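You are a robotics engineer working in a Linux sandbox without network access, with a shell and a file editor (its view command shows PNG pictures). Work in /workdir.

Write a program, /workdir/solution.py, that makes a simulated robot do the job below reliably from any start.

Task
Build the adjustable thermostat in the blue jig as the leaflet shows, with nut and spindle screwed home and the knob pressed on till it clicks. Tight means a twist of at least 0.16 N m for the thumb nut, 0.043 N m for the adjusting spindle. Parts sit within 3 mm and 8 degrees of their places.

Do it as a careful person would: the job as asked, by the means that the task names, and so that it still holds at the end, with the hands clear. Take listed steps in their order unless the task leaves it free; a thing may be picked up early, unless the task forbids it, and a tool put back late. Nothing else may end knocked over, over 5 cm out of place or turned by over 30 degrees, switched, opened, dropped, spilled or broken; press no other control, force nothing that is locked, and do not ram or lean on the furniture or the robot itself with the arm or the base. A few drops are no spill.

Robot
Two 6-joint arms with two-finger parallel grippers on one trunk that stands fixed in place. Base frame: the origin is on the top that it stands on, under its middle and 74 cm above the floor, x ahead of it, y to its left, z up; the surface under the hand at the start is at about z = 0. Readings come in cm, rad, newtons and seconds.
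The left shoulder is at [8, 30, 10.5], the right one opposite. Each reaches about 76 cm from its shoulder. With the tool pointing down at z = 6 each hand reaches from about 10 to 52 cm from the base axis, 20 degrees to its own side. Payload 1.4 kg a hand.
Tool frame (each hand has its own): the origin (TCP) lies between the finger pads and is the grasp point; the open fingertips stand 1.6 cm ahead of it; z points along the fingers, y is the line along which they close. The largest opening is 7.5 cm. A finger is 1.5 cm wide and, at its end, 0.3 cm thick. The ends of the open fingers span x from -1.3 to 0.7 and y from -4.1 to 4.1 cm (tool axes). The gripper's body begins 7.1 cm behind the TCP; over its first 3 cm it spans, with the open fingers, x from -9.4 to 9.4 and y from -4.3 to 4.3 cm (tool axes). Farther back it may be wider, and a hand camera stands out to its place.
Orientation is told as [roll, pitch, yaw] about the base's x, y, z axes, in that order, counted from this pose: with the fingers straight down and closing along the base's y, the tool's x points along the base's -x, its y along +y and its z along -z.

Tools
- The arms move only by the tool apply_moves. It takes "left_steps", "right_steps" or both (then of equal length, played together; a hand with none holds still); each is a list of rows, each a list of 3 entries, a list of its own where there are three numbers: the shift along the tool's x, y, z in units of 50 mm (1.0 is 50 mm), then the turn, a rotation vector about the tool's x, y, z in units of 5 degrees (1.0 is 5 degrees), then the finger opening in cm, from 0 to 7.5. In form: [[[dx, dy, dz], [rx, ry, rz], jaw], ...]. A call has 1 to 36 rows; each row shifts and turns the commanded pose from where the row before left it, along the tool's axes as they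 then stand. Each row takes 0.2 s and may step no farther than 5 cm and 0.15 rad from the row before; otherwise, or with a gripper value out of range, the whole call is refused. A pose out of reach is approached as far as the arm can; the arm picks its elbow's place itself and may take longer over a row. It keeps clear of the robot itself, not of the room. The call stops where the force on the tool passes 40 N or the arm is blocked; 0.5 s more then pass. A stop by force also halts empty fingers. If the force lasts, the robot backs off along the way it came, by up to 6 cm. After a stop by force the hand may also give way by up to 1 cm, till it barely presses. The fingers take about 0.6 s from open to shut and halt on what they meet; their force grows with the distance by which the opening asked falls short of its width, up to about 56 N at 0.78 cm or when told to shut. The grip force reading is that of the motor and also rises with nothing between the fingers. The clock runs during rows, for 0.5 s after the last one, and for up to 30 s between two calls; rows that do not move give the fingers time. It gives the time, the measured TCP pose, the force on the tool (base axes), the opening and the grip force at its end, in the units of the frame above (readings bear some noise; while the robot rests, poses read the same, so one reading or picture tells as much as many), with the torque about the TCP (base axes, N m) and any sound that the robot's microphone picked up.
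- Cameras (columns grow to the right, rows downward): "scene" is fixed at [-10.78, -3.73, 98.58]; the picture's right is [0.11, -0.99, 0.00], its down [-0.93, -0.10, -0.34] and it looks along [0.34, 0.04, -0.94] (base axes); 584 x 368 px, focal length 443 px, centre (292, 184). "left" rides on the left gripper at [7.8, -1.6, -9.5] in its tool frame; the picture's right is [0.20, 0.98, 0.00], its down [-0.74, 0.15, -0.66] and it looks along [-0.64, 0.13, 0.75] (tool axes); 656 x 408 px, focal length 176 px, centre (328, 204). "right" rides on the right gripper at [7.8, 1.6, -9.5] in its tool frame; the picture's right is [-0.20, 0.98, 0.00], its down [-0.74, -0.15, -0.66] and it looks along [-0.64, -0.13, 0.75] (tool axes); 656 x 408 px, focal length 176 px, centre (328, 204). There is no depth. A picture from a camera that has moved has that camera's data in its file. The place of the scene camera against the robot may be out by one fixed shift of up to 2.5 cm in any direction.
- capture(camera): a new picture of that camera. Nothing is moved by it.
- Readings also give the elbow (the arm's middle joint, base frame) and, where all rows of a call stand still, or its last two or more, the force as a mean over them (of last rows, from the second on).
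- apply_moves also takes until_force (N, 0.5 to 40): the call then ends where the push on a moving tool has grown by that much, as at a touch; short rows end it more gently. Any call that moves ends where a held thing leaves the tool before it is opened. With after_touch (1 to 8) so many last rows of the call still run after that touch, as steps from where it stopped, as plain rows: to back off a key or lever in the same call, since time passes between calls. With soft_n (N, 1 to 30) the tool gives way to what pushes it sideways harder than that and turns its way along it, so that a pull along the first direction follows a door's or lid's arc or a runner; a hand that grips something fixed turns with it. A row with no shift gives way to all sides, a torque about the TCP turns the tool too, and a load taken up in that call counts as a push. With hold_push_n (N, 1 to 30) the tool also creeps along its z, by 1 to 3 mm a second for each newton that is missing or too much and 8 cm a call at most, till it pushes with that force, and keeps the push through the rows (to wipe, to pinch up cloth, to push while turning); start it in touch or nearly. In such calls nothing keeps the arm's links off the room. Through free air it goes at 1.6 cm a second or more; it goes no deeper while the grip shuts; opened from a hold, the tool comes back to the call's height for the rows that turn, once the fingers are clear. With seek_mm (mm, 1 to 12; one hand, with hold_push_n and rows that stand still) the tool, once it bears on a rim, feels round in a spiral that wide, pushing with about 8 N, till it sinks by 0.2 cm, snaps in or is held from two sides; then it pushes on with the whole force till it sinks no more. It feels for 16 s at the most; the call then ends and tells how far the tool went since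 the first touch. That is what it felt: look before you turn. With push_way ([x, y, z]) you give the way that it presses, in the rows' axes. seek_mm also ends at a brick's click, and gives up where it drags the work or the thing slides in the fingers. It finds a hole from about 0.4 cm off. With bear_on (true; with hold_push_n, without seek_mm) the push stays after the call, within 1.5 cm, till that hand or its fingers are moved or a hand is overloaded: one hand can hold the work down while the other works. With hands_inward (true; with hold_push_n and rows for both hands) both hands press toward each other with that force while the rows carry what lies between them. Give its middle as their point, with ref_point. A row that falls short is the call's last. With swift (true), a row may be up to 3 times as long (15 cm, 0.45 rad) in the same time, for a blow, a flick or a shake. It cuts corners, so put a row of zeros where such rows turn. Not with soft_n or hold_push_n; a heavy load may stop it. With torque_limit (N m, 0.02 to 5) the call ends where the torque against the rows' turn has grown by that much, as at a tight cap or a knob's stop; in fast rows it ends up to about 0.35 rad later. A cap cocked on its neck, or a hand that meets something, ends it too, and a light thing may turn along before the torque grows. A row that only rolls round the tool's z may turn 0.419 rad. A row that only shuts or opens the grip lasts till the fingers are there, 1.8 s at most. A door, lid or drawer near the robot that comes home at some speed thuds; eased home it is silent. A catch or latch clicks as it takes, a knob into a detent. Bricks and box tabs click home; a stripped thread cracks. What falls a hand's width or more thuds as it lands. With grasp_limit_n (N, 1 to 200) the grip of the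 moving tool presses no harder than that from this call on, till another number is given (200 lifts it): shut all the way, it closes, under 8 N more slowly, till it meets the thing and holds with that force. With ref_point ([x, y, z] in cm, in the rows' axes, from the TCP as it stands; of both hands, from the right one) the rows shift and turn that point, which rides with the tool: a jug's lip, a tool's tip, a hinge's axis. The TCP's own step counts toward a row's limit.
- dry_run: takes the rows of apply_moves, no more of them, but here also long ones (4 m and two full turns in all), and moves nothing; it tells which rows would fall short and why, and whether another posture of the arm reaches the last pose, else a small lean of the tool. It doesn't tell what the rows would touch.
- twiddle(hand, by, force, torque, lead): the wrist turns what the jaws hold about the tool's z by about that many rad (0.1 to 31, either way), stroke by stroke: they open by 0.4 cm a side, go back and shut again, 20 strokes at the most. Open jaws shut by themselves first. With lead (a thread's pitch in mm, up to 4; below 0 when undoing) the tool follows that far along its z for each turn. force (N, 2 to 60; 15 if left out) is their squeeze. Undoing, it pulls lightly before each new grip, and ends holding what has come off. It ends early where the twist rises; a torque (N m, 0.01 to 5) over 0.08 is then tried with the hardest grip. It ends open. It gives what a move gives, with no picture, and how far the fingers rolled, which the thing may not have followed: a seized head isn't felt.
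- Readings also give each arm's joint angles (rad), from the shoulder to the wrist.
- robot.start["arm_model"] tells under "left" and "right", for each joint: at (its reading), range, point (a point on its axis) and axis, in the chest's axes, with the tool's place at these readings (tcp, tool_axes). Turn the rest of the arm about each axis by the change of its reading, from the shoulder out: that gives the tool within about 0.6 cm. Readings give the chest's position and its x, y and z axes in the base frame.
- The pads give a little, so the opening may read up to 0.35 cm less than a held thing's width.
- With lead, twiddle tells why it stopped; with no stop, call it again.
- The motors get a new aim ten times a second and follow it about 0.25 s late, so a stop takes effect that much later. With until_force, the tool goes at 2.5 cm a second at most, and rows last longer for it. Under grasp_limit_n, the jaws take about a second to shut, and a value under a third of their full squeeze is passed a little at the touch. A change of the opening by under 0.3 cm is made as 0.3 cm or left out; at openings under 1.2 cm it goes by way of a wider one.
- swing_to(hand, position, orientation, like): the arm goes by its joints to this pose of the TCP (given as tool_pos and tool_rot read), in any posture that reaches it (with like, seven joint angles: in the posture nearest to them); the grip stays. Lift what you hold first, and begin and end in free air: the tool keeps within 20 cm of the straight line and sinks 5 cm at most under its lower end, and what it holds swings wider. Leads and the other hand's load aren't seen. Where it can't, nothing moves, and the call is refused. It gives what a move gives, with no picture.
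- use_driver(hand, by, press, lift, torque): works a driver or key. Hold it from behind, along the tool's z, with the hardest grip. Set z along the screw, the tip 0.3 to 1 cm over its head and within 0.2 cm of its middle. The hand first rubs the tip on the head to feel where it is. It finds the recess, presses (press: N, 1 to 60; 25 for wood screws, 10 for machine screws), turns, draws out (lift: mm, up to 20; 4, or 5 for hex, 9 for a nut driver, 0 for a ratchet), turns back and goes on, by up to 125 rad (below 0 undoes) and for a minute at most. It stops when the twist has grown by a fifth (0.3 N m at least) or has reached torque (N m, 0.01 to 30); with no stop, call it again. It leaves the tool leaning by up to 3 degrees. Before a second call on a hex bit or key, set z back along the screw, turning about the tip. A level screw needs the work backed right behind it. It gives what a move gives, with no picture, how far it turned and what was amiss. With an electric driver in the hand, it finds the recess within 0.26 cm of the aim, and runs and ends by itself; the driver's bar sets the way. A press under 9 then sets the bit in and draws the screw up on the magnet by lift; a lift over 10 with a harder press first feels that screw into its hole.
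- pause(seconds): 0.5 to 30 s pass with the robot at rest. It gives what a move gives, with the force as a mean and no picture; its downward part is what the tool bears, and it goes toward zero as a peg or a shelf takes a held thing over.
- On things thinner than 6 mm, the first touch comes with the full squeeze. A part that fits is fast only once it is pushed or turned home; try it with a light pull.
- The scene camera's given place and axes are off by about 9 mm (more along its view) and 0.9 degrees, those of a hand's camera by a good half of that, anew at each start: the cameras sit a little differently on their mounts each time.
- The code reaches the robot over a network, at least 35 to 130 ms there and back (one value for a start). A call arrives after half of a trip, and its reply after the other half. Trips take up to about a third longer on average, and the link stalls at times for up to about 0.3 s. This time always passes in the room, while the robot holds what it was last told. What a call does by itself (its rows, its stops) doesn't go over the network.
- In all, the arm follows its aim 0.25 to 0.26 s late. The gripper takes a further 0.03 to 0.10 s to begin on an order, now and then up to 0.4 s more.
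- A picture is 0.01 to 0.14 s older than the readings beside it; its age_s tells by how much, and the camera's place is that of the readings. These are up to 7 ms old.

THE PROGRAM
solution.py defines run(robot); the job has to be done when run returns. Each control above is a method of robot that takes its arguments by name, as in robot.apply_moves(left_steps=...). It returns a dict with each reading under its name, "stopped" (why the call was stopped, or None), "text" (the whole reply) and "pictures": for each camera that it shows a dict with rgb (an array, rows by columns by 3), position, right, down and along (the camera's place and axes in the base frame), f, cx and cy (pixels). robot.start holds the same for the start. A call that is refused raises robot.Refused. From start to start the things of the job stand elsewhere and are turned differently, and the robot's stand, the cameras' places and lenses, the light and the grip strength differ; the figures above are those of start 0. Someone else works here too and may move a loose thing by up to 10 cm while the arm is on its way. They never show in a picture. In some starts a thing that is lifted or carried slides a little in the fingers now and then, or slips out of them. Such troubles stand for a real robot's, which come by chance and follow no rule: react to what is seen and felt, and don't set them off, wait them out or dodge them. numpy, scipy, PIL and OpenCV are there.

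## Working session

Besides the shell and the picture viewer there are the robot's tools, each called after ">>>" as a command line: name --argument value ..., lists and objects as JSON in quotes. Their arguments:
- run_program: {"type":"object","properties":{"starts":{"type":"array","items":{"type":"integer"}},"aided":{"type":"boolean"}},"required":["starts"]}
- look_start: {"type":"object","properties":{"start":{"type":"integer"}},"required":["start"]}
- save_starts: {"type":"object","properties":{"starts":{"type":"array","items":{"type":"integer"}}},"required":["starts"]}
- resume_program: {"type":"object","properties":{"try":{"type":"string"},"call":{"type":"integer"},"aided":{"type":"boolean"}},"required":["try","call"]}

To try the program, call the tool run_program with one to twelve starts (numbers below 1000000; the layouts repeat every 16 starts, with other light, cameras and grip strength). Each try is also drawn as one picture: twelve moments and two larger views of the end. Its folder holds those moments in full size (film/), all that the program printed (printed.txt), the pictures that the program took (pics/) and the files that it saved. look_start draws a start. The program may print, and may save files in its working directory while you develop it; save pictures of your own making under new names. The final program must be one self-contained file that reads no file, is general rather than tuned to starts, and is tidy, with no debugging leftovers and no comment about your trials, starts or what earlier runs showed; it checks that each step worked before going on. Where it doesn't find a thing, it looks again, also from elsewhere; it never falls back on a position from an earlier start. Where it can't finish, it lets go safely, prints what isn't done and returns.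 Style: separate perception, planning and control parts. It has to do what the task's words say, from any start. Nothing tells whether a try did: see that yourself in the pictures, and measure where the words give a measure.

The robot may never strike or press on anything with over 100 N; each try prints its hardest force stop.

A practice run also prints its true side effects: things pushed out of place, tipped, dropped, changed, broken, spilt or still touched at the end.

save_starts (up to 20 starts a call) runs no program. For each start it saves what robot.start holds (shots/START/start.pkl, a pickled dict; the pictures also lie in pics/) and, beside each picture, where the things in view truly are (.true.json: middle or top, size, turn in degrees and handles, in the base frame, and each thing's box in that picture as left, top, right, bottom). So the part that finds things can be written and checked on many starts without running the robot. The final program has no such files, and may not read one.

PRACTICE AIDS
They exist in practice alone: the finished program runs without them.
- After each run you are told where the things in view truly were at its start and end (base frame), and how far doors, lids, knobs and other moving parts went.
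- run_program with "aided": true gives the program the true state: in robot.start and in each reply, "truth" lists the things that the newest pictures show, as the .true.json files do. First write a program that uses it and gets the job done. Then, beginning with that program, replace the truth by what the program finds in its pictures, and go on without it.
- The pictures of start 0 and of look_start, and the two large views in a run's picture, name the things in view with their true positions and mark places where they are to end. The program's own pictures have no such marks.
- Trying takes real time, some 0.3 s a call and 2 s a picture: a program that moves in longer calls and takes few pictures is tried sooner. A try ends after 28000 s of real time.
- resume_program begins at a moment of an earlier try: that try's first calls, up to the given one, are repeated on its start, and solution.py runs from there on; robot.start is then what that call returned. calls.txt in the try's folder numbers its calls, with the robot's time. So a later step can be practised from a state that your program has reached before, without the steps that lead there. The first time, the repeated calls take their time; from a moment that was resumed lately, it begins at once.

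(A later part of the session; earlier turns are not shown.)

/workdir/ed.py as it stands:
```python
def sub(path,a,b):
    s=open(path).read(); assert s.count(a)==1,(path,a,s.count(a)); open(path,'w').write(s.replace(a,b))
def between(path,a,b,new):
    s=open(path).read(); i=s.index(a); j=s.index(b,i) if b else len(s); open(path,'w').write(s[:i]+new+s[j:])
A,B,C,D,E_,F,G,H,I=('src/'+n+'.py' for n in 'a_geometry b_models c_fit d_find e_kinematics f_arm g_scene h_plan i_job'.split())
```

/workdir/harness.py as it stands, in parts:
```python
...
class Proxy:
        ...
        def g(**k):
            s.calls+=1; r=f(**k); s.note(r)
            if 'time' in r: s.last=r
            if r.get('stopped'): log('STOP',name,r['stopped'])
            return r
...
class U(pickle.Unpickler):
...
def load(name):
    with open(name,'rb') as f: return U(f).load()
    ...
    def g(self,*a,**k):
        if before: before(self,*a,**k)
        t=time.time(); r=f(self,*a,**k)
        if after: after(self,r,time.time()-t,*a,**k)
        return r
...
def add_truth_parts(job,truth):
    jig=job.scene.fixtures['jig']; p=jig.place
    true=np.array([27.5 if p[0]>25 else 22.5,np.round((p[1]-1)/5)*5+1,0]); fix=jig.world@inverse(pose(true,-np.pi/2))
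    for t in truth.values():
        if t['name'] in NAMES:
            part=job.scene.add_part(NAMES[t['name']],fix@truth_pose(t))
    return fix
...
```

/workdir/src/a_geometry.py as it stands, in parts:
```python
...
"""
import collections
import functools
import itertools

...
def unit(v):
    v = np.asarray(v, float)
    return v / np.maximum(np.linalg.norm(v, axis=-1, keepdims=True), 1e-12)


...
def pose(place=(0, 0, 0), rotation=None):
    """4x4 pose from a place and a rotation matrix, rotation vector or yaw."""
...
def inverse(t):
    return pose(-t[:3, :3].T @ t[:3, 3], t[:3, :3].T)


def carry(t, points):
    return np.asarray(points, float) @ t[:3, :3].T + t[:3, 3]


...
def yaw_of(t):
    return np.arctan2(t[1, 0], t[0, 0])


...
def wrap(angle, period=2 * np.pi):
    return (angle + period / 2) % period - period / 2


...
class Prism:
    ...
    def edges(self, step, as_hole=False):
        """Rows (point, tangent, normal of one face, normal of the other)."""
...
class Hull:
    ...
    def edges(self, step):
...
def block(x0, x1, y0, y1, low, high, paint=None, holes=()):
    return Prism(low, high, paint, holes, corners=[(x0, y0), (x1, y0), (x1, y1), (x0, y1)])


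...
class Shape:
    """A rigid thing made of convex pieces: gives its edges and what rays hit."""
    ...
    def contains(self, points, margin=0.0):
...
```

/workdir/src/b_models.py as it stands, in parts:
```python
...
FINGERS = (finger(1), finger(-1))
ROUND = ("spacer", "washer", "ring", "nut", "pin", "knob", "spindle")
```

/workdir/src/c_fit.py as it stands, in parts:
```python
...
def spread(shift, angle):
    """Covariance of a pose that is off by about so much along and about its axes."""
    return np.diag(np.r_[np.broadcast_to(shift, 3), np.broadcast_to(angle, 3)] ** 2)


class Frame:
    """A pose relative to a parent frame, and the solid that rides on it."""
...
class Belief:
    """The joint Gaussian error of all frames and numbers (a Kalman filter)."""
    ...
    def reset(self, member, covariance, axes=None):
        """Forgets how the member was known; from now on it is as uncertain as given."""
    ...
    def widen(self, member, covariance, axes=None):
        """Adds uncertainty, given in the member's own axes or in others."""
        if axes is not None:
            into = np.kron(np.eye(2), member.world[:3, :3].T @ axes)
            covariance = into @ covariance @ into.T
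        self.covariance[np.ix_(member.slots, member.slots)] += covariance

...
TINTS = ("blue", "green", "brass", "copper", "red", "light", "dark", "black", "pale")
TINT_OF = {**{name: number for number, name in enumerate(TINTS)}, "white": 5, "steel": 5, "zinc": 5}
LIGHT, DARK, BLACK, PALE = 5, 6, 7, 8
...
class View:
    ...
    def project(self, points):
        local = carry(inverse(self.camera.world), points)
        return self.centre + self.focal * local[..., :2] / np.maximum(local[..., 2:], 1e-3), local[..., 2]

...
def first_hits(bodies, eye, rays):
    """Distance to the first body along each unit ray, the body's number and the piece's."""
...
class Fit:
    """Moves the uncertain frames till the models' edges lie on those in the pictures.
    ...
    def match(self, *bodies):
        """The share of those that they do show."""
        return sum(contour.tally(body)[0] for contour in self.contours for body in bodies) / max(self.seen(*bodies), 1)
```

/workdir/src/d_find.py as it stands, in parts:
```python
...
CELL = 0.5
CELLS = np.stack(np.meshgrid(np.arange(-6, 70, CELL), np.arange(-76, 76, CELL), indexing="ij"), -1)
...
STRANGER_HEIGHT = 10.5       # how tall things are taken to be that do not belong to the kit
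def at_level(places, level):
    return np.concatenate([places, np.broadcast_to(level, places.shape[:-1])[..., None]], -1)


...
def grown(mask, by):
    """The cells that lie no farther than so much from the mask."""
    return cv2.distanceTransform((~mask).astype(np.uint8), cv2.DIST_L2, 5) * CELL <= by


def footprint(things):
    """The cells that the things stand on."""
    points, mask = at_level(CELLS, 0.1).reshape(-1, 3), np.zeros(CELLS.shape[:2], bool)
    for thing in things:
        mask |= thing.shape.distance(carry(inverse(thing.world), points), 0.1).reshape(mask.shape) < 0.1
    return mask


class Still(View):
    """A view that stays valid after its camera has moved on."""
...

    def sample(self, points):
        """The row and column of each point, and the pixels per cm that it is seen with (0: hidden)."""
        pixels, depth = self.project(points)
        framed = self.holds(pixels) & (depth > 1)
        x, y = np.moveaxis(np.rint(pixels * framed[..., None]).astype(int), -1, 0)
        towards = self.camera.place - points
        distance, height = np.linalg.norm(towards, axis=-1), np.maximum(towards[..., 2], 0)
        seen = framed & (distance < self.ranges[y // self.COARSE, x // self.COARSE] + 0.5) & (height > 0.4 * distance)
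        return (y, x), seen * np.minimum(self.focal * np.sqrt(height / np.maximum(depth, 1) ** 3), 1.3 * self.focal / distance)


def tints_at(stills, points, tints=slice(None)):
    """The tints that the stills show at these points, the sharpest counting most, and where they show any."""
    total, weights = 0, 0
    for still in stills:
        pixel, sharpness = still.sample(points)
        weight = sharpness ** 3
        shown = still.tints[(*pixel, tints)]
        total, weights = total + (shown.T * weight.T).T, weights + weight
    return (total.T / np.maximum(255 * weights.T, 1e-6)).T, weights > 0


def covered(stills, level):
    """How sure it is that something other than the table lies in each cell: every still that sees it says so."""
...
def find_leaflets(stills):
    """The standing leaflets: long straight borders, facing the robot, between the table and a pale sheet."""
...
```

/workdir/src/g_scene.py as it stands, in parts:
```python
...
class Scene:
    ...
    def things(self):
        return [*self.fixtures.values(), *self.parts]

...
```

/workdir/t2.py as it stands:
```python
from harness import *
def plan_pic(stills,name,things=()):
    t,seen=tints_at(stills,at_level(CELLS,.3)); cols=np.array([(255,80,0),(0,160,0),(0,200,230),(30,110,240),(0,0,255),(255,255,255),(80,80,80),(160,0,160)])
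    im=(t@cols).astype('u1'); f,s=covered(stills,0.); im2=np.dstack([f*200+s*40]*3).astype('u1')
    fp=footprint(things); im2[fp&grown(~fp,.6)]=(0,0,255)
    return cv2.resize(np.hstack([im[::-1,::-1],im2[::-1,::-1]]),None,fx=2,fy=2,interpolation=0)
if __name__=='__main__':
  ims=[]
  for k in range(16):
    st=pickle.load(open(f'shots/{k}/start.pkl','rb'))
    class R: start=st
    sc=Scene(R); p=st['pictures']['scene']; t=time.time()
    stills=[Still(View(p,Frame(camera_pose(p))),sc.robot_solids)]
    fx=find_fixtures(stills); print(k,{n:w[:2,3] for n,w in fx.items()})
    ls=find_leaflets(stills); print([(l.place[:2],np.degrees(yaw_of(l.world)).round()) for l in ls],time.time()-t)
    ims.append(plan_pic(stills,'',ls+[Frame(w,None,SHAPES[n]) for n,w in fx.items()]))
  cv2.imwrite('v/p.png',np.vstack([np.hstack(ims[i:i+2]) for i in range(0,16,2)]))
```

```bash
cd /workdir && sed -i '/print(best)/d' src/d_find.py && cat >> src/d_find.py <<'E'


def find_strangers(stills, things):
    """Columns over whatever stands on the table and is none of the known things."""
    filled = (covered(stills, 0.4)[0] > 0.5) & ~grown(footprint(things), 1.3)
    count, labels = cv2.connectedComponents(cv2.morphologyEx(np.uint8(filled), cv2.MORPH_OPEN, np.ones((2, 2))))
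    columns = []
    for label in range(1, count):
        cells = np.float32(CELLS[labels == label])
        if len(cells) * CELL ** 2 > 1.4 and cells[:, 0].min() < 55:
            middle, size, angle = cv2.minAreaRect(cells)
            x, y = np.array(size) / 2 + 0.3
            columns.append(Frame(pose((*middle, 0), np.radians(angle)), None,
                                 Shape([block(-x, x, -y, y, 0, STRANGER_HEIGHT)], 1.0), "stranger"))
    return columns


# =============================================================================
# Perception: telling the parts
# =============================================================================

Guess = collections.namedtuple("Guess", "score name where sharpness")
LEVELS = {"jig": (2.19,), "board": (BOARD_TOP, PEG_SEAT), "rack": (RACK_FLOOR, RAIL_TOP)}


@functools.cache
def stencil(name, attitude):
    """For a part at rest over the origin: its pose, points in it, their tints, and points around it."""
    shape, step = SHAPES[name], 0.05
    rest = pose(rotation=ATTITUDES[attitude])
    corners = carry(rest, np.vstack([shape.edges[:, :3], np.zeros(3)]))
    low, high = corners.min(0), corners.max(0)
    places = np.stack(np.meshgrid(*(np.arange(low[k] - 1, high[k] + 1, step) for k in (0, 1))), -1)
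    eye = np.array([0, 0, 500.0])
    rays = unit(at_level(places, 0.0).reshape(-1, 3) - eye)
    distance, _, piece = first_hits([Frame(rest, None, shape)], eye, rays)
    solid = np.isfinite(distance).reshape(places.shape[:2])
    depth, gap = (cv2.distanceTransform(np.uint8(mask), cv2.DIST_L2, 5).ravel() * step for mask in (solid, ~solid))
    random = np.random.default_rng(0)
    inner = np.r_[depth.argmax(), random.choice(np.flatnonzero(depth > 0.1), 23)]
    outer = random.choice(np.flatnonzero((gap > 0.35) & (gap < 0.6)), 20)
    tops = eye + rays[inner] * distance[inner, None]
    within = at_level(tops[:, :2], low[2] + (tops[:, 2] - low[2]) * np.r_[0.5, random.uniform(0.1, 0.9, 23)])
    within = np.where(shape.contains(carry(inverse(rest), within))[:, None], within, tops)
    origin = np.r_[tops[0, :2], low[2]]
    tints = np.array([TINT_OF[shape.pieces[k].paint] for k in piece[inner]])
    return pose(-origin) @ rest, within - origin, tints, at_level(places.reshape(-1, 2)[outer], low[2]) - origin


def resting_places(area, fixtures, fine):
    """Points of the area on the table and on the fixtures' ledges."""
    shifts = CELL * np.array([(0, 0), (0.5, 0), (0, 0.5), (0.5, 0.5)][:4 if fine else 1])
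    layers = [(area & ~footprint(fixtures), 0.0)]
    for fixture in fixtures:
        for level in LEVELS[fixture.name]:
            ledge = footprint([fixture])
            if level == PEG_SEAT:
                pegs = carry(fixture.world, at_level(np.array(BOARD_PEGS), 0.0))[:, :2]
                ledge &= np.linalg.norm(CELLS[:, :, None] - pegs, axis=-1).min(-1) < 1.4
            layers.append((area & ledge, level))
    return np.vstack([at_level(CELLS[mask] + shift, level) for mask, level in layers for shift in shifts])


def likely_poses(stills, name, attitude, places, count=5):
    """The poses at which the part's tints show in it and not around it, best first, with that contrast."""
    rest, inner, tints, outer = stencil(name, attitude)
    shown = tints_at(stills, places + inner[0], tints[0])[0]
    places = places[np.argsort(-shown)[:min((shown > 0.2).sum(), 1500)]]
    period = np.pi / 12 if name in ROUND and attitude != "lying" else np.pi / 2 if (name, attitude) == ("tube", "upright") else 2 * np.pi
    yaws = np.arange(0, period - 0.01, np.pi / 12)
    poses = np.array([pose(rotation=yaw) for yaw in yaws])
    offsets = np.vstack([inner, outer]) @ np.swapaxes(poses[:, :3, :3], 1, 2)
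    wanted, place, yaw = np.r_[tints, np.full(len(outer), tints[0])], *np.indices((len(places), len(yaws))).reshape(2, -1)
    for stride, keep in ((4, 1200), (1, 200)):
        shown, seen = tints_at(stills, places[place, None] + offsets[yaw, ::stride], wanted[::stride])
        split = len(inner) // stride
        contrast = np.where(seen, shown, 0.3)[:, :split].mean(1) - np.where(seen, shown, 0.15)[:, split:].mean(1)
        best = np.argsort(-contrast)[:keep]
        place, yaw, contrast = place[best], yaw[best], contrast[best]
    found = []
    while len(place) and len(found) < count and contrast[0] > 0.15:
        found.append((contrast[0], pose(places[place[0]], yaws[yaw[0]]) @ rest))
        apart = np.abs(places[place] - places[place[0]]) > [0.8, 0.8, 0.1]
        distinct = apart.any(1) | (np.abs(wrap(yaws[yaw] - yaws[yaw[0]], period)) > 0.6)
        place, yaw, contrast = place[distinct], yaw[distinct], contrast[distinct]
    return found


def appraise(stills, name, where, doubt, others):
    """Fits a part near this pose to the stills that show it best; its score is the share of its edges seen."""
    belief, shape = Belief(), SHAPES[name]
    part = belief.reset(Frame(where, None, shape, name), 0 * doubt)
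    belief.widen(part, doubt, np.eye(3))
    sights = carry(where, shape.edges[::len(shape.edges) // 16, :3])
    sharpness = np.array([np.percentile(still.sample(sights)[1], 25) for still in stills])
    views = [copy.copy(stills[k]) for k in np.argsort(-sharpness)[:3] if sharpness[k] > 0.6 * sharpness.max()]
    if not views:
        return Guess(0.0, name, where, 0.0)
    for view in views:
        view.camera = belief.reset(Frame(view.camera.world), spread(0.05, 0.003))
    fit = Fit(belief, [(view, [part]) for view in views], others)
    return Guess(fit.match(part) * fit.seen(part) / (fit.seen(part) + 4), name, part.world, sharpness.max())


def guess_part(stills, name, attitudes, places, others):
    """The likeliest poses of a part, best first."""
    guesses = []
    for attitude in attitudes:
        for contrast, where in likely_poses(stills, name, attitude, places):
            on_rails = abs(where[2, 3] - RAIL_TOP) < 0.01
            guess = appraise(stills, name, where, spread((0.25, 0.25, 0.02 + 0.1 * on_rails), (0.005 + 0.06 * on_rails,) * 2 + (0.12,)), others)
            rest, inner, tints, outer = stencil(name, attitude)
            standing = guess.where @ inverse(rest)
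            contrast = tints_at(stills, carry(standing, inner), tints)[0].mean() - tints_at(stills, carry(standing, outer), tints[0])[0].mean()
            guesses.append(guess._replace(score=(guess.score, contrast)))
    return sorted(guesses, key=lambda guess: -sum(guess.score))
E
cat > /tmp/e.py <<'E'
from ed import *
sub(A,'import collections\n','import collections\nimport copy\n')
sub(B,'ROUND = (','''ATTITUDES = {"upright": (0, 0, 0), "lying": (0, np.pi / 2, 0), "flipped": (np.pi, 0, 0)}
ROUND = (''')
sub(D,'''        total, weights = total + (shown.T * weight.T).T, weights + weight''','''        total, weights = total + (shown.T * weight.T).T, weights + weight''')
sub(D,'''    def sample(self, points):''','''    def blot_out(self, part):
        """Takes a part that has been told out of the tints, so that it is not mistaken for another."""
        pixels, depth = self.project(carry(part.world, part.shape.edges[::3, :3]))
        if depth.min() > 1:
            mask = cv2.fillConvexPoly(np.zeros(self.size[::-1], np.uint8), cv2.convexHull(np.int32(np.rint(pixels))), 1)
            self.tints[cv2.dilate(mask, np.ones((3, 3), np.uint8)) > 0] = 255 * (np.arange(len(TINTS)) == DARK)

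    def sample(self, points):''')
E
PYTHONPATH=. python3 /tmp/e.py; cat > t4.py <<'E'
from harness import *
from t2 import plan_pic
k=sys.argv[1]
first,old,sc,truth,now=load(f'runs/011_start{k}/stills.pkl'); job=load(f'runs/011_start{k}/ck_survey.pkl')[0]
fx=list(job.scene.fixtures.values()); job.scene.parts=[]; add_truth_parts(job,truth); tp=job.scene.parts
t=time.time(); stills=[Still(s,s.solids,fx) for s in old]; print('stills',time.time()-t)
ls=find_leaflets(stills); print([(l.place[:2],np.degrees(yaw_of(l.world)).round()) for l in ls],time.time()-t)
area=(CELLS[...,0]<56)&(np.abs(CELLS[...,1])<50)&~grown(footprint(ls),1)
pl={f:resting_places(area,fx,f) for f in (0,1)}; known=[]
for n in 'bracket bridge bimetal copper brass spindle spacer spacer spacer ring nut knob washer tube pin'.split():
    t=time.time(); gs=guess_part(stills,n,['lying' if n=='spindle' else 'upright'],pl[n in ROUND and n!='spindle' or n=='tube'],fx+known)
    def err(g):
        p=min((p for p in tp if p.name==n),key=lambda p:np.linalg.norm(p.place-g.where[:3,3])); return np.linalg.norm(p.place-g.where[:3,3])
    print(n,f'{time.time()-t:.1f}s',' '.join(f'({g.score[0]:.2f},{g.score[1]:.2f}|{g.sharpness:.0f}|{err(g):.1f})' for g in gs))
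    if gs:
        known.append(Frame(gs[0].where,None,SHAPES[n],n))
        for s in stills: s.blot_out(known[-1])
st=find_strangers(stills,fx+known+ls); print([(s.place[:2],s.shape.box[1,:2]) for s in st])
cv2.imwrite('v/p.png',plan_pic([Still(s,s.solids,fx) for s in old],'',ls+st+known))
E
python3 t4.py 5; python3 t4.py 7
```

```text
stills 0.8373241424560547
[(array([50.99,  2.63]), np.float64(-96.0))] 2.0583012104034424
bracket 1.0s (0.72,0.73|11|0.1) (0.68,0.75|11|0.1) (0.41,0.76|11|0.7) (0.48,0.67|11|0.3) (0.50,0.55|12|25.2)
bridge 1.0s (0.94,0.89|12|0.2) (0.74,0.72|12|5.5) (0.72,0.74|12|1.0) (0.68,0.73|12|5.0) (0.67,0.62|12|5.3)
bimetal 0.5s (0.99,0.74|13|0.2) (0.67,0.69|12|0.9) (0.42,0.56|12|3.7) (0.38,0.52|12|21.6) (0.00,0.50|0|46.6)
copper 0.4s (0.97,0.77|14|0.2) (0.75,0.70|13|0.9) (0.68,0.65|13|0.2) (0.58,0.65|13|0.9) (0.10,0.43|13|1.6)
brass 0.4s (0.98,0.95|13|0.2) (0.98,0.94|13|0.2) (0.83,0.87|13|0.2) (0.72,0.79|13|0.9) (0.67,0.74|12|0.9)
spindle 0.4s (0.89,0.70|13|0.2) (0.51,0.69|13|4.8) (0.33,0.61|7|57.0) (0.19,0.73|7|59.7) (0.16,0.46|9|31.4)
spacer 0.5s (0.86,1.00|9|0.1) (0.93,0.88|11|0.0) (0.93,0.88|12|0.1) (0.50,0.74|12|0.9) (0.33,0.24|12|1.2)
spacer 0.5s (0.93,0.88|11|0.0) (0.93,0.88|12|0.1) (0.50,0.74|12|0.9) (0.38,0.21|9|17.2) (0.33,0.24|12|1.2)
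spacer 0.5s (0.93,0.88|12|0.1) (0.50,0.74|12|0.9) (0.30,0.36|8|19.2) (0.38,0.21|9|17.2) (0.33,0.24|12|1.2)
ring 0.2s (0.82,0.88|11|0.0) (0.60,0.88|10|0.9)
nut 0.3s (0.64,0.74|11|0.2) (0.48,0.41|10|53.7) (0.39,0.47|10|52.2) (0.36,0.45|11|51.9) (0.27,0.29|10|52.7)
knob 0.4s (0.94,0.35|9|0.1) (0.86,0.37|10|0.2) (0.02,0.10|12|18.5) (0.00,0.12|12|19.5) (0.00,0.10|12|17.4)
washer 0.4s (0.80,1.00|9|0.0) (0.46,0.41|7|33.2) (0.33,0.54|13|25.4) (0.33,0.25|7|33.3) (0.15,0.11|8|31.2)
stills 0.7074472904205322
[(array([47.36,  3.89]), np.float64(-84.0))] 1.9455811977386475
bracket 0.7s (0.95,0.81|10|0.7) (0.80,0.84|11|0.6) (0.64,0.55|10|0.9) (0.59,0.59|10|27.3) (0.56,0.62|11|27.2)
bridge 0.8s (0.85,0.87|11|0.7) (0.81,0.91|12|0.6) (0.75,0.84|11|5.6) (0.66,0.79|11|6.2) (0.59,0.70|12|1.1)
bimetal 0.4s (0.93,0.48|12|0.6) (0.64,0.48|8|75.8) (0.47,0.56|7|76.6) (0.35,0.51|7|78.4) (0.18,0.57|7|75.9)
copper 0.7s (0.96,0.73|12|0.6) (0.64,0.71|12|0.6) (0.48,0.40|12|1.1) (0.18,0.47|12|2.8) (0.17,0.34|13|1.2)
brass 0.7s (0.94,0.95|13|0.7) (0.95,0.93|13|0.7) (0.74,0.86|13|0.7) (0.60,0.75|12|1.0) (0.52,0.67|13|2.0)
spindle 0.3s (0.32,0.73|8|36.1) (0.20,0.80|7|38.4) (0.22,0.78|7|40.7) (0.22,0.73|7|39.8) (0.23,0.56|8|35.8)
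spacer 0.5s (0.84,0.90|13|0.1) (0.93,0.76|11|0.0) (0.90,0.78|12|0.0) (0.46,0.28|8|10.7) (0.37,0.25|10|1.1)
spacer 0.5s (0.93,0.76|11|0.0) (0.90,0.78|12|0.0) (0.46,0.28|8|10.7) (0.35,0.33|11|0.9) (0.37,0.25|10|1.1)
spacer 0.5s (0.90,0.78|12|0.0) (0.46,0.28|8|10.7) (0.42,0.21|11|9.6) (0.22,0.21|12|31.7) (0.13,0.14|9|20.2)
ring 0.3s (0.76,0.60|14|0.0) (0.49,0.49|13|0.9)
nut 0.3s (0.65,0.80|11|0.1) (0.63,0.78|11|0.0) (0.60,0.75|11|0.1) (0.40,0.33|11|23.0) (0.23,0.25|11|22.3)
knob 0.4s (0.45,0.44|8|0.8) (0.24,0.48|7|30.6) (0.19,0.49|6|31.7) (0.24,0.31|6|32.3) (0.02,0.45|5|35.4)
washer 0.5s (0.94,0.99|14|0.0) (0.46,0.50|11|16.9) (0.37,0.40|12|31.6) (0.24,0.53|7|24.1) (0.36,0.33|8|18.7)Traceback (most recent call last):
  File "/workdir/t4.py", line 11, in <module>
    t=time.time(); gs=guess_part(stills,n,['lying' if n=='spindle' else 'upright'],pl[n in ROUND and n!='spindle' or n=='tube'],fx+known)
                      ~~~~~~~~~~^^^^^^^^^^^^^^^^^^^^^^^^^^^^^^^^^^^^^^^^^^^^^^^^^^^^^^^^^^^^^^^^^^^^^^^^^^^^^^^^^^^^^^^^^^^^^^^^^^^^^^^^^
  File "/workdir/src/d_find.py", line 239, in guess_part
    for contrast, where in likely_poses(stills, name, attitude, places):
                           ~~~~~~~~~~~~^^^^^^^^^^^^^^^^^^^^^^^^^^^^^^^^
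  File "/workdir/src/d_find.py", line 196, in likely_poses
    rest, inner, tints, outer = stencil(name, attitude)
                                ~~~~~~~^^^^^^^^^^^^^^^^
  File "/workdir/src/d_find.py", line 170, in stencil
    inner = np.r_[depth.argmax(), random.choice(np.flatnonzero(depth > 0.1), 23)]
                                  ~~~~~~~~~~~~~^^^^^^^^^^^^^^^^^^^^^^^^^^^^^^^^^
  File "numpy/random/_generator.pyx", line 869, in numpy.random._generator.Generator.choice
ValueError: a cannot be empty unless no samples are taken
Traceback (most recent call last):
  File "/workdir/t4.py", line 11, in <module>
    t=time.time(); gs=guess_part(stills,n,['lying' if n=='spindle' else 'upright'],pl[n in ROUND and n!='spindle' or n=='tube'],fx+known)
                      ~~~~~~~~~~^^^^^^^^^^^^^^^^^^^^^^^^^^^^^^^^^^^^^^^^^^^^^^^^^^^^^^^^^^^^^^^^^^^^^^^^^^^^^^^^^^^^^^^^^^^^^^^^^^^^^^^^^
  File "/workdir/src/d_find.py", line 239, in guess_part
    for contrast, where in likely_poses(stills, name, attitude, places):
                           ~~~~~~~~~~~~^^^^^^^^^^^^^^^^^^^^^^^^^^^^^^^^
  File "/workdir/src/d_find.py", line 196, in likely_poses
    rest, inner, tints, outer = stencil(name, attitude)
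                                ~~~~~~~^^^^^^^^^^^^^^^^
  File "/workdir/src/d_find.py", line 170, in stencil
    inner = np.r_[depth.argmax(), random.choice(np.flatnonzero(depth > 0.1), 23)]
                                  ~~~~~~~~~~~~~^^^^^^^^^^^^^^^^^^^^^^^^^^^^^^^^^
  File "numpy/random/_generator.pyx", line 869, in numpy.random._generator.Generator.choice
ValueError: a cannot be empty unless no samples are taken
```

```bash
cd /workdir && wc -l src/*.py harness.py solution.py && cat src/a_geometry.py src/b_models.py
```

```text
   288 src/a_geometry.py
    91 src/b_models.py
   379 src/c_fit.py
   246 src/d_find.py
    74 src/e_kinematics.py
   258 src/f_arm.py
    55 src/g_scene.py
   228 src/h_plan.py
   258 src/i_job.py
   117 harness.py
    54 solution.py
  2048 total
"""Builds the adjustable thermostat in the blue jig.

Lengths are in cm, angles in rad, forces in N.  The file has four parts:
geometry (poses and solid models), perception (finding and measuring things in
pictures), control (moving the soft arms exactly) and planning (what to do).
"""
import collections
import copy
import functools
import itertools

import cv2
import numpy as np
from scipy.spatial import cKDTree
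from scipy.spatial.transform import Rotation
from scipy.special import ndtr

# =============================================================================
# Geometry: poses
# =============================================================================

UP = np.array([0.0, 0.0, 1.0])
TOOL_DOWN = np.diag([-1.0, 1.0, -1.0])


def unit(v):
    v = np.asarray(v, float)
    return v / np.maximum(np.linalg.norm(v, axis=-1, keepdims=True), 1e-12)


def turn(vector):
    """Rotation matrix of a rotation vector."""
    return cv2.Rodrigues(np.asarray(vector, float))[0]


def turn_of(matrix):
    """Rotation vector of a rotation matrix."""
    return Rotation.from_matrix(matrix).as_rotvec()


def pose(place=(0, 0, 0), rotation=None):
    """4x4 pose from a place and a rotation matrix, rotation vector or yaw."""
    result = np.eye(4)
    result[:3, 3] = place
    if rotation is not None:
        rotation = np.asarray(rotation, float)
        if rotation.ndim == 0:
            rotation = rotation * UP
        result[:3, :3] = rotation if rotation.ndim == 2 else turn(rotation)
    return result


def inverse(t):
    return pose(-t[:3, :3].T @ t[:3, 3], t[:3, :3].T)


def carry(t, points):
    return np.asarray(points, float) @ t[:3, :3].T + t[:3, 3]


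def twist_between(a, b):
    """Shift and turn, in the axes of a, that lead from pose a to pose b."""
    step = inverse(a) @ b
    return np.r_[step[:3, 3], turn_of(step[:3, :3])]


def yaw_of(t):
    return np.arctan2(t[1, 0], t[0, 0])


def tilt_of(t):
    return np.arccos(np.clip(t[2, 2], -1, 1))


def wrap(angle, period=2 * np.pi):
    return (angle + period / 2) % period - period / 2


# =============================================================================
# Geometry: solid models
# =============================================================================

class Prism:
    """A convex piece along z, with holes that reach down from its top."""
    SIDES = 16

    def __init__(self, low, high, paint=None, holes=(), corners=None, centre=None, radii=None):
        self.low, self.high, self.paint, self.holes = low, high, paint, holes
        self.corners = None if corners is None else np.array(corners, float)
        self.centre = None if centre is None else np.array(centre, float)
        self.radii = radii

    def slope(self):
        return (self.radii[0] - self.radii[1]) / (self.high - self.low)

    def planes(self, as_hole=False):
        """Rows (normal, offset) with normal . p <= offset inside."""
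        rows = [[0, 0, 1, self.high], [0, 0, -1, -self.low]]
        if self.corners is not None:
            for a, b in zip(self.corners, np.roll(self.corners, -1, 0)):
                normal = unit([b[1] - a[1], a[0] - b[0]])
                rows.append([*normal, 0, normal @ a])
            return np.array(rows)
        shrink = 1.0 if as_hole else np.cos(np.pi / self.SIDES)
        for angle in np.arange(self.SIDES) * 2 * np.pi / self.SIDES:
            normal = np.array([np.cos(angle), np.sin(angle)])
            slope = self.slope() * shrink
            rows.append([*normal, slope, normal @ self.centre + self.radii[0] * shrink + slope * self.low])
        return np.array(rows)

    def edges(self, step, as_hole=False):
        """Rows (point, tangent, normal of one face, normal of the other)."""
        rows = []
        side = -1.0 if as_hole else 1.0

        def shares(length):
            count = max(2, int(length / step + 0.637))
            return (np.arange(count) + 0.5) / count

        def add(points, tangent, first, second):
            rows.append(np.hstack(np.broadcast_arrays(points, tangent, first, second)))

        for level, (z, cap) in enumerate(((self.low, -UP), (self.high, UP))):
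            if self.corners is None:
                angle = 2 * np.pi * shares(2 * np.pi * self.radii[level])
                out = np.c_[np.cos(angle), np.sin(angle), 0 * angle]
                add(np.r_[self.centre, z] + self.radii[level] * out, np.cross(UP, out), cap,
                    side * unit(out + self.slope() * UP))
                continue
            for a, b in zip(self.corners, np.roll(self.corners, -1, 0)):
                along = np.r_[b - a, 0]
                add(np.r_[a, z] + shares(np.linalg.norm(along))[:, None] * along, unit(along), cap,
                    side * np.cross(unit(along), UP))
        if self.corners is not None:
            normals = side * self.planes()[2:, :3]
            height = self.high - self.low
            for i, corner in enumerate(self.corners):
                add(np.r_[corner, self.low] + shares(height)[:, None] * height * UP, UP, normals[i], normals[i - 1])
        return np.vstack(rows)

    def outline(self, eye, step):
        """Points, tangents and normals on the two lines where a round side turns away from the eye."""
        count = max(1, int((self.high - self.low) / step + 0.637))
        share = (np.arange(count) + 0.5) / count
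        z = self.low + share * (self.high - self.low)
        radius = self.radii[0] + share * (self.radii[1] - self.radii[0])
        towards = eye[:2] - self.centre
        cosine = (radius[0] - self.slope() * (eye[2] - z[0])) / max(np.linalg.norm(towards), 1e-6)
        if abs(cosine) >= 1:
            return np.zeros((0, 9))
        rows = []
        for angle in np.arctan2(towards[1], towards[0]) + np.array([1, -1]) * np.arccos(cosine):
            out = np.array([np.cos(angle), np.sin(angle), 0])
            points = np.r_[self.centre, 0] + radius[:, None] * out + z[:, None] * UP
            rows.append(np.hstack(np.broadcast_arrays(points, unit(UP - self.slope() * out),
                                                      unit(out + self.slope() * UP))))
        return np.vstack(rows)


class Hull:
    """A convex piece given by its corners and its faces (lists of corner numbers)."""
    holes, radii = (), None

    def __init__(self, corners, faces, paint=None):
        self.corners, self.faces, self.paint = np.array(corners, float), faces, paint

    def planes(self):
        rows = []
        for face in self.faces:
            points = self.corners[list(face)]
            normal = np.linalg.svd(points - points.mean(0))[2][2]
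            normal *= np.sign(normal @ (points.mean(0) - self.corners.mean(0)))
            rows.append([*normal, (points @ normal).min()])
        return np.array(rows)

    def edges(self, step):
        rows, normals = [], self.planes()[:, :3]
        for i, j in itertools.combinations(range(len(self.faces)), 2):
            shared = sorted(set(self.faces[i]) & set(self.faces[j]))
            if len(shared) == 2:
                a, b = self.corners[shared]
                count = max(2, int(np.linalg.norm(b - a) / step + 0.637))
                points = a + ((np.arange(count) + 0.5) / count)[:, None] * (b - a)
                rows.append(np.hstack(np.broadcast_arrays(points, unit(b - a), normals[i], normals[j])))
        return np.vstack(rows)


def block(x0, x1, y0, y1, low, high, paint=None, holes=()):
    return Prism(low, high, paint, holes, corners=[(x0, y0), (x1, y0), (x1, y1), (x0, y1)])


def square(x, y, half, low, high, paint=None, holes=()):
    return block(x - half, x + half, y - half, y + half, low, high, paint, holes)


def disc(x, y, radius, low, high, paint=None, holes=(), top=None):
    return Prism(low, high, paint, holes, centre=(x, y), radii=(radius, radius if top is None else top))


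def taper(x0, x1, half0, half1, low, high, paint=None):
    return Prism(low, high, paint, corners=[(x0, -half0), (x1, -half1), (x1, half1), (x0, half0)])


def ray_span(planes, eye, rays):
    """Where rays from the eye enter and leave a convex piece, in ray lengths."""
    speed = rays @ planes[:, :3].T
    speed[np.abs(speed) < 1e-9] = 1e-9
    at = (planes[:, 3] - planes[:, :3] @ eye) / speed
    return np.where(speed < 0, at, -np.inf).max(1), np.where(speed > 0, at, np.inf).min(1)


class Shape:
    """A rigid thing made of convex pieces: gives its edges and what rays hit."""

    def __init__(self, pieces, step=0.08):
        self.pieces, self.step = pieces, step
        self.planes = [piece.planes() for piece in pieces]
        self.hole_planes = [[hole.planes(True) for hole in piece.holes] for piece in pieces]
        for holes in itertools.chain(*self.hole_planes):
            holes[:2, 3] += 1e-3
        rows, self.balls = [], []
        for piece in pieces:
            own = piece.edges(step)
            middle = (own[:, :3].min(0) + own[:, :3].max(0)) / 2
            self.balls.append((middle, np.linalg.norm(own[:, :3] - middle, axis=1).max() + step))
            rows.append(np.vstack([own] + [hole.edges(step, True) for hole in piece.holes]))
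        self.edges = np.vstack(rows)
        self.edges = self.edges[self._real_edges(self.edges)]
        self.box = np.array([self.edges[:, :3].min(0), self.edges[:, :3].max(0)])
        self.middle = self.box.mean(0)
        self.radius = np.linalg.norm(self.edges[:, :3] - self.middle, axis=1).max()

    def contains(self, points, margin=0.0):
        def within(planes, slack):
            return (points @ planes[:, :3].T <= planes[:, 3] + slack).all(1)
        result = np.zeros(len(points), bool)
        for planes, holes in zip(self.planes, self.hole_planes):
            inside = within(planes, margin)
            for hole in holes:
                inside &= ~within(hole, -margin)
            result |= inside
        return result

    def _real_edges(self, rows):
        """Drops the edges along which two pieces join flush."""
        point, first, second = rows[:, :3], rows[:, 6:9], rows[:, 9:12]
        beside_first = self.contains(point + 0.04 * first - 0.04 * second)
        beside_second = self.contains(point - 0.04 * first + 0.04 * second)
        beyond = self.contains(point + 0.04 * first + 0.04 * second)
        return ~(beside_first ^ beside_second) | (beyond & ~(beside_first & beside_second))

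    def cast(self, eye, rays):
        """Distance along each unit ray to the first hit (inf: none), and the piece hit."""
        nearest, which = np.full(len(rays), np.inf), np.full(len(rays), -1)
        for number, (middle, radius) in enumerate(self.balls):
            towards = middle - eye
            near = np.flatnonzero((rays @ towards) ** 2 > towards @ towards - radius ** 2)
            if not len(near):
                continue
            enter, leave = ray_span(self.planes[number], eye, rays[near])
            for hole in self.hole_planes[number]:
                hole_in, hole_out = ray_span(hole, eye, rays[near])
                enter = np.where((hole_in <= enter) & (enter < hole_out), hole_out, enter)
            hit = (enter < leave) & (enter > 0) & (enter < nearest[near])
            nearest[near[hit]], which[near[hit]] = enter[hit], number
        return nearest, which

    def contour(self, eye):
        """Edge samples that face the eye: rows (point, tangent, outward normal), and whether
        each lies on the outline (True) or on a crease between two visible faces."""
        towards = eye - self.edges[:, :3]
        first = (towards * self.edges[:, 6:9]).sum(1) > 0
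        second = (towards * self.edges[:, 9:12]).sum(1) > 0
        shown = first | second
        hidden_face = np.where(first[:, None], self.edges[:, 9:12], self.edges[:, 6:9])
        sides = [piece.outline(eye, self.step) for piece in self.pieces if piece.radii is not None]
        rows = np.vstack([np.c_[self.edges[:, :6], hidden_face][shown]] + sides)
        return rows, np.r_[(first ^ second)[shown], np.ones(len(rows) - shown.sum(), bool)]

    def distance(self, points, within):
        """A lower bound of each point's distance from the solid; holes count as filled."""
        result = np.full(len(points), float(within))
        for planes, (middle, radius) in zip(self.planes, self.balls):
            near = np.flatnonzero(((points - middle) ** 2).sum(1) < (radius + within) ** 2)
            if len(near):
                lengths = np.linalg.norm(planes[:, :3], axis=1)
                result[near] = np.minimum(result[near], ((points[near] @ planes[:, :3].T - planes[:, 3]) / lengths).max(1))
        return result
from a_geometry import *
# =============================================================================
# Geometry: the kit and the hand
# =============================================================================
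# The fixtures' x runs to the robot's right, their y away from it.  A part's z
# is its axis in the finished thermostat, and its x points from stud to post.

PLATE = 0.12          # thickness of the three blades
SPACER = 0.62         # height of a ceramic spacer
JIG_FLOOR = 1.9       # height of the pocket's floor
STUD_X, STUD_TOP, PAD_TOP, POST_TOP = -2.1, 4.2, 0.5, 2.76
CUP_X, CUP_TOP, BUSH_X, BUSH_TOP = 4.1, 0.7, 2.8, 0.7
BOARD_TOP, PEG_SEAT, RAIL_TOP, RACK_FLOOR = 1.6, 2.4, 1.4, 0.48
BOARD_PEGS = ((-4.4, -6.0), (0.0, -6.0), (4.4, -6.0), (-4.4, -1.2), (4.4, -1.2))
SPINDLE_HOLE = (4.4, 3.6)
TIP, TIP_NEAR, TIP_FAR = 1.6, 0.74, -0.5      # the finger's end, in the tool frame


def screws(x, y, z):
    return [disc(side * x, y, 0.345, z, z + 0.04, "screw") for side in (1, -1)]


def peg(x, y, seat, spigot):
    return [disc(x, y, seat, BOARD_TOP, PEG_SEAT, "green"), disc(x, y, spigot, PEG_SEAT, 2.66, "green")]


def blade(paint, hole, arm, tail=None):
    """Only the top face of a blade shows clearly in pictures, so the model is thinner than the blade."""
    low = PLATE - 0.03
    pieces = [square(0, 0, 0.9, low, PLATE, paint, [square(0, 0, hole, low, PLATE)]), taper(0.9, *arm, low, PLATE, paint)]
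    return pieces + ([taper(-3.0, -0.9, tail, tail, low, PLATE, paint)] if tail else [])


def annulus(paint, radius, bore, height):
    return [disc(0, 0, radius, 0, height, paint, [disc(0, 0, bore, 0, height)])]


def finger(side):
    """One finger; y counts from its pad.  Sections are (z, near x, far x, inner y, outer y)."""
    sections = ((TIP, TIP_NEAR, TIP_FAR, 0.0, 0.217), (-1.3, 0.905, -2.83, 0.04, 0.63),
                (-5.47, 0.955, -6.47, 0.29, 2.32), (-6.1, 0.95, -8.0, 0.36, 2.38))
    rings = [[(near, side * inner, z), (far, side * inner, z), (far, side * outer, z), (near, side * outer, z)]
             for z, near, far, inner, outer in sections]
    faces = [(0, 1, 2, 3), (4, 5, 6, 7), (0, 1, 5, 4), (1, 2, 6, 5), (2, 3, 7, 6), (3, 0, 4, 7)]
    return Shape([Hull(a + b, faces, "hand") for a, b in zip(rings, rings[1:])], 0.15)


SHAPES = {name: Shape(pieces, step) for name, step, pieces in (
    ("jig", 0.12, [block(-6.3, 6.3, -2.6, 2.6, 0, 2.19, "blue", [block(-3.765, 3.765, -1.16, 1.16, JIG_FLOOR, 2.19)]),
                   disc(-4.3, -1.9, 0.49, 2.19, 2.21, "white"), *screws(5.41, 0, 2.19)]),
    ("board", 0.15, [block(-6.6, 6.6, -8.2, 8.2, 0, BOARD_TOP, "green",
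                           [square(-4.4, 3.6, 0.475, 0.6, BOARD_TOP), disc(*SPINDLE_HOLE, 0.345, 0.6, BOARD_TOP),
                            disc(0, -1.1, 0.26, 0.9, BOARD_TOP)]),
                     *(piece for place in BOARD_PEGS[:3] for piece in peg(*place, 0.845, 0.565)),
                     *peg(*BOARD_PEGS[3], 0.5, 0.23), *peg(*BOARD_PEGS[4], 0.7, 0.25), *screws(5.6, 7.22, BOARD_TOP)]),
    ("rack", 0.15, [block(-4.4, 4.4, -8.8, 8.8, 0, RACK_FLOOR, "green"), *screws(3.6, 0, RACK_FLOOR),
                    *(block(x - 0.2, x + 0.2, -8.6, 8.6, RACK_FLOOR, RAIL_TOP - 0.02, "green") for x in (-1.5, 1.5))]),
    ("bracket", 0.08, [block(-3.7, 3.7, -1.1, 1.1, 0, 0.29, "steel"), block(-3.2, 0.58, -1.0, 1.0, 0.29, PAD_TOP, "steel"),
                       square(STUD_X, 0, 0.245, PAD_TOP, 2.9, "steel"), disc(STUD_X, 0, 0.25, 2.9, 4.02, "steel"),
                       disc(STUD_X, 0, 0.25, 4.02, STUD_TOP - 0.03, "steel", top=0.15),
                       block(2.96, 3.65, -0.6, 0.6, 0.29, POST_TOP, "steel"), disc(3.3, 0, 0.2, POST_TOP, 3.29, "steel"),
                       disc(3.3, 0, 0.2, 3.29, 3.44, "steel", top=0.11)]),
    ("bimetal", 0.08, blade("zinc", 0.3, (4.6, 0.65, 0.55))
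     + [disc(CUP_X, 0, 0.4, PLATE, CUP_TOP, "zinc", [disc(CUP_X, 0, 0.28, 0.2, CUP_TOP)])]),
    ("copper", 0.08, blade("copper", 0.473, (3.5, 0.455, 0.352), 0.325) + [disc(3.1, 0, 0.2, PLATE, 0.39, "steel")]),
    ("brass", 0.08, blade("brass", 0.473, (4.4, 0.455, 0.26), 0.405)),
    ("bridge", 0.08, [block(-1.0, 6.0, -0.9, 0.9, 0, 0.19, "steel",
                            [square(0, 0, 0.3, 0, 0.19), disc(5.4, 0, 0.25, 0, 0.19), disc(BUSH_X, 0, 0.33, 0, 0.19)]),
                      disc(BUSH_X, 0, 0.65, 0.19, BUSH_TOP, "brass", [disc(BUSH_X, 0, 0.41, 0.19, BUSH_TOP)])]),
    ("spacer", 0.08, annulus("white", 1.105, 0.665, SPACER)),
    ("washer", 0.06, annulus("steel", 0.705, 0.32, 0.17)),
    ("ring", 0.08, annulus("red", 1.21, 0.39, 0.42)),
    ("nut", 0.08, annulus("brass", 1.2, 0.33, 1.2)),
    ("pin", 0.05, [disc(0, 0, 0.198, 0, 1.27, "white")]),
    ("tube", 0.06, [square(0, 0, 0.425, 0, 2.08, "white", [square(0, 0, 0.286, 0, 2.08)])]),
    ("knob", 0.08, [disc(0, 0, 1.28, 0, 1.4, "black"), disc(0, 0, 1.28, 1.4, 1.7, "black", top=1.06)]),
    ("spindle", 0.08, [disc(0, 0, 0.28, 0, 1.0, "steel"), disc(0, 0, 0.5, 1.0, 2.0, "steel"),
                       disc(0, 0, 0.9, 2.0, 3.0, "steel"), disc(0, 0, 0.3, 3.0, 4.5, "steel"),
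                       disc(0, 0, 0.3, 4.5, 4.68, "steel", top=0.15)]),
    ("palm", 2.0, [block(-9.6, 1.0, -6.3, 6.3, -7.6, -6.1, "hand"), block(-9.4, 0.4, -4.7, 4.7, -10.2, -7.6, "hand"),
                   disc(-4.5, 0, 3.3, -20.0, -10.2, "hand")]),
    ("stalk", 1.5, [block(6.9, 9.9, -3.0, 3.0, -12.0, -8.8, "hand"), block(-1.0, 6.9, -2.0, 2.0, -16.0, -10.5, "hand")]),
    ("leaflet", 3.0, [Hull([(x, y, z) for x in (-21.5, 21.5) for y, z in ((0, 0), (13.0, 27.0), (20.0, 0))],
                           [(0, 1, 2), (3, 4, 5), (0, 1, 4, 3), (1, 2, 5, 4), (2, 0, 3, 5)], "white")]),
    ("link", 3.0, [disc(0, 0, 4.2, -3.0, 30.0, "hand")]),
    ("foot", 3.0, [block(-5.0, 6.0, -5.5, 5.5, 0, 14.0, "hand")]),
    ("trunk", 3.0, [disc(0, 0, 5.0, 0, 4.5, "hand"), disc(0, 0, 4.0, 4.5, 60.0, "hand")]),
)}
FINGERS = (finger(1), finger(-1))
ATTITUDES = {"upright": (0, 0, 0), "lying": (0, np.pi / 2, 0), "flipped": (np.pi, 0, 0)}
ROUND = ("spacer", "washer", "ring", "nut", "pin", "knob", "spindle")
```

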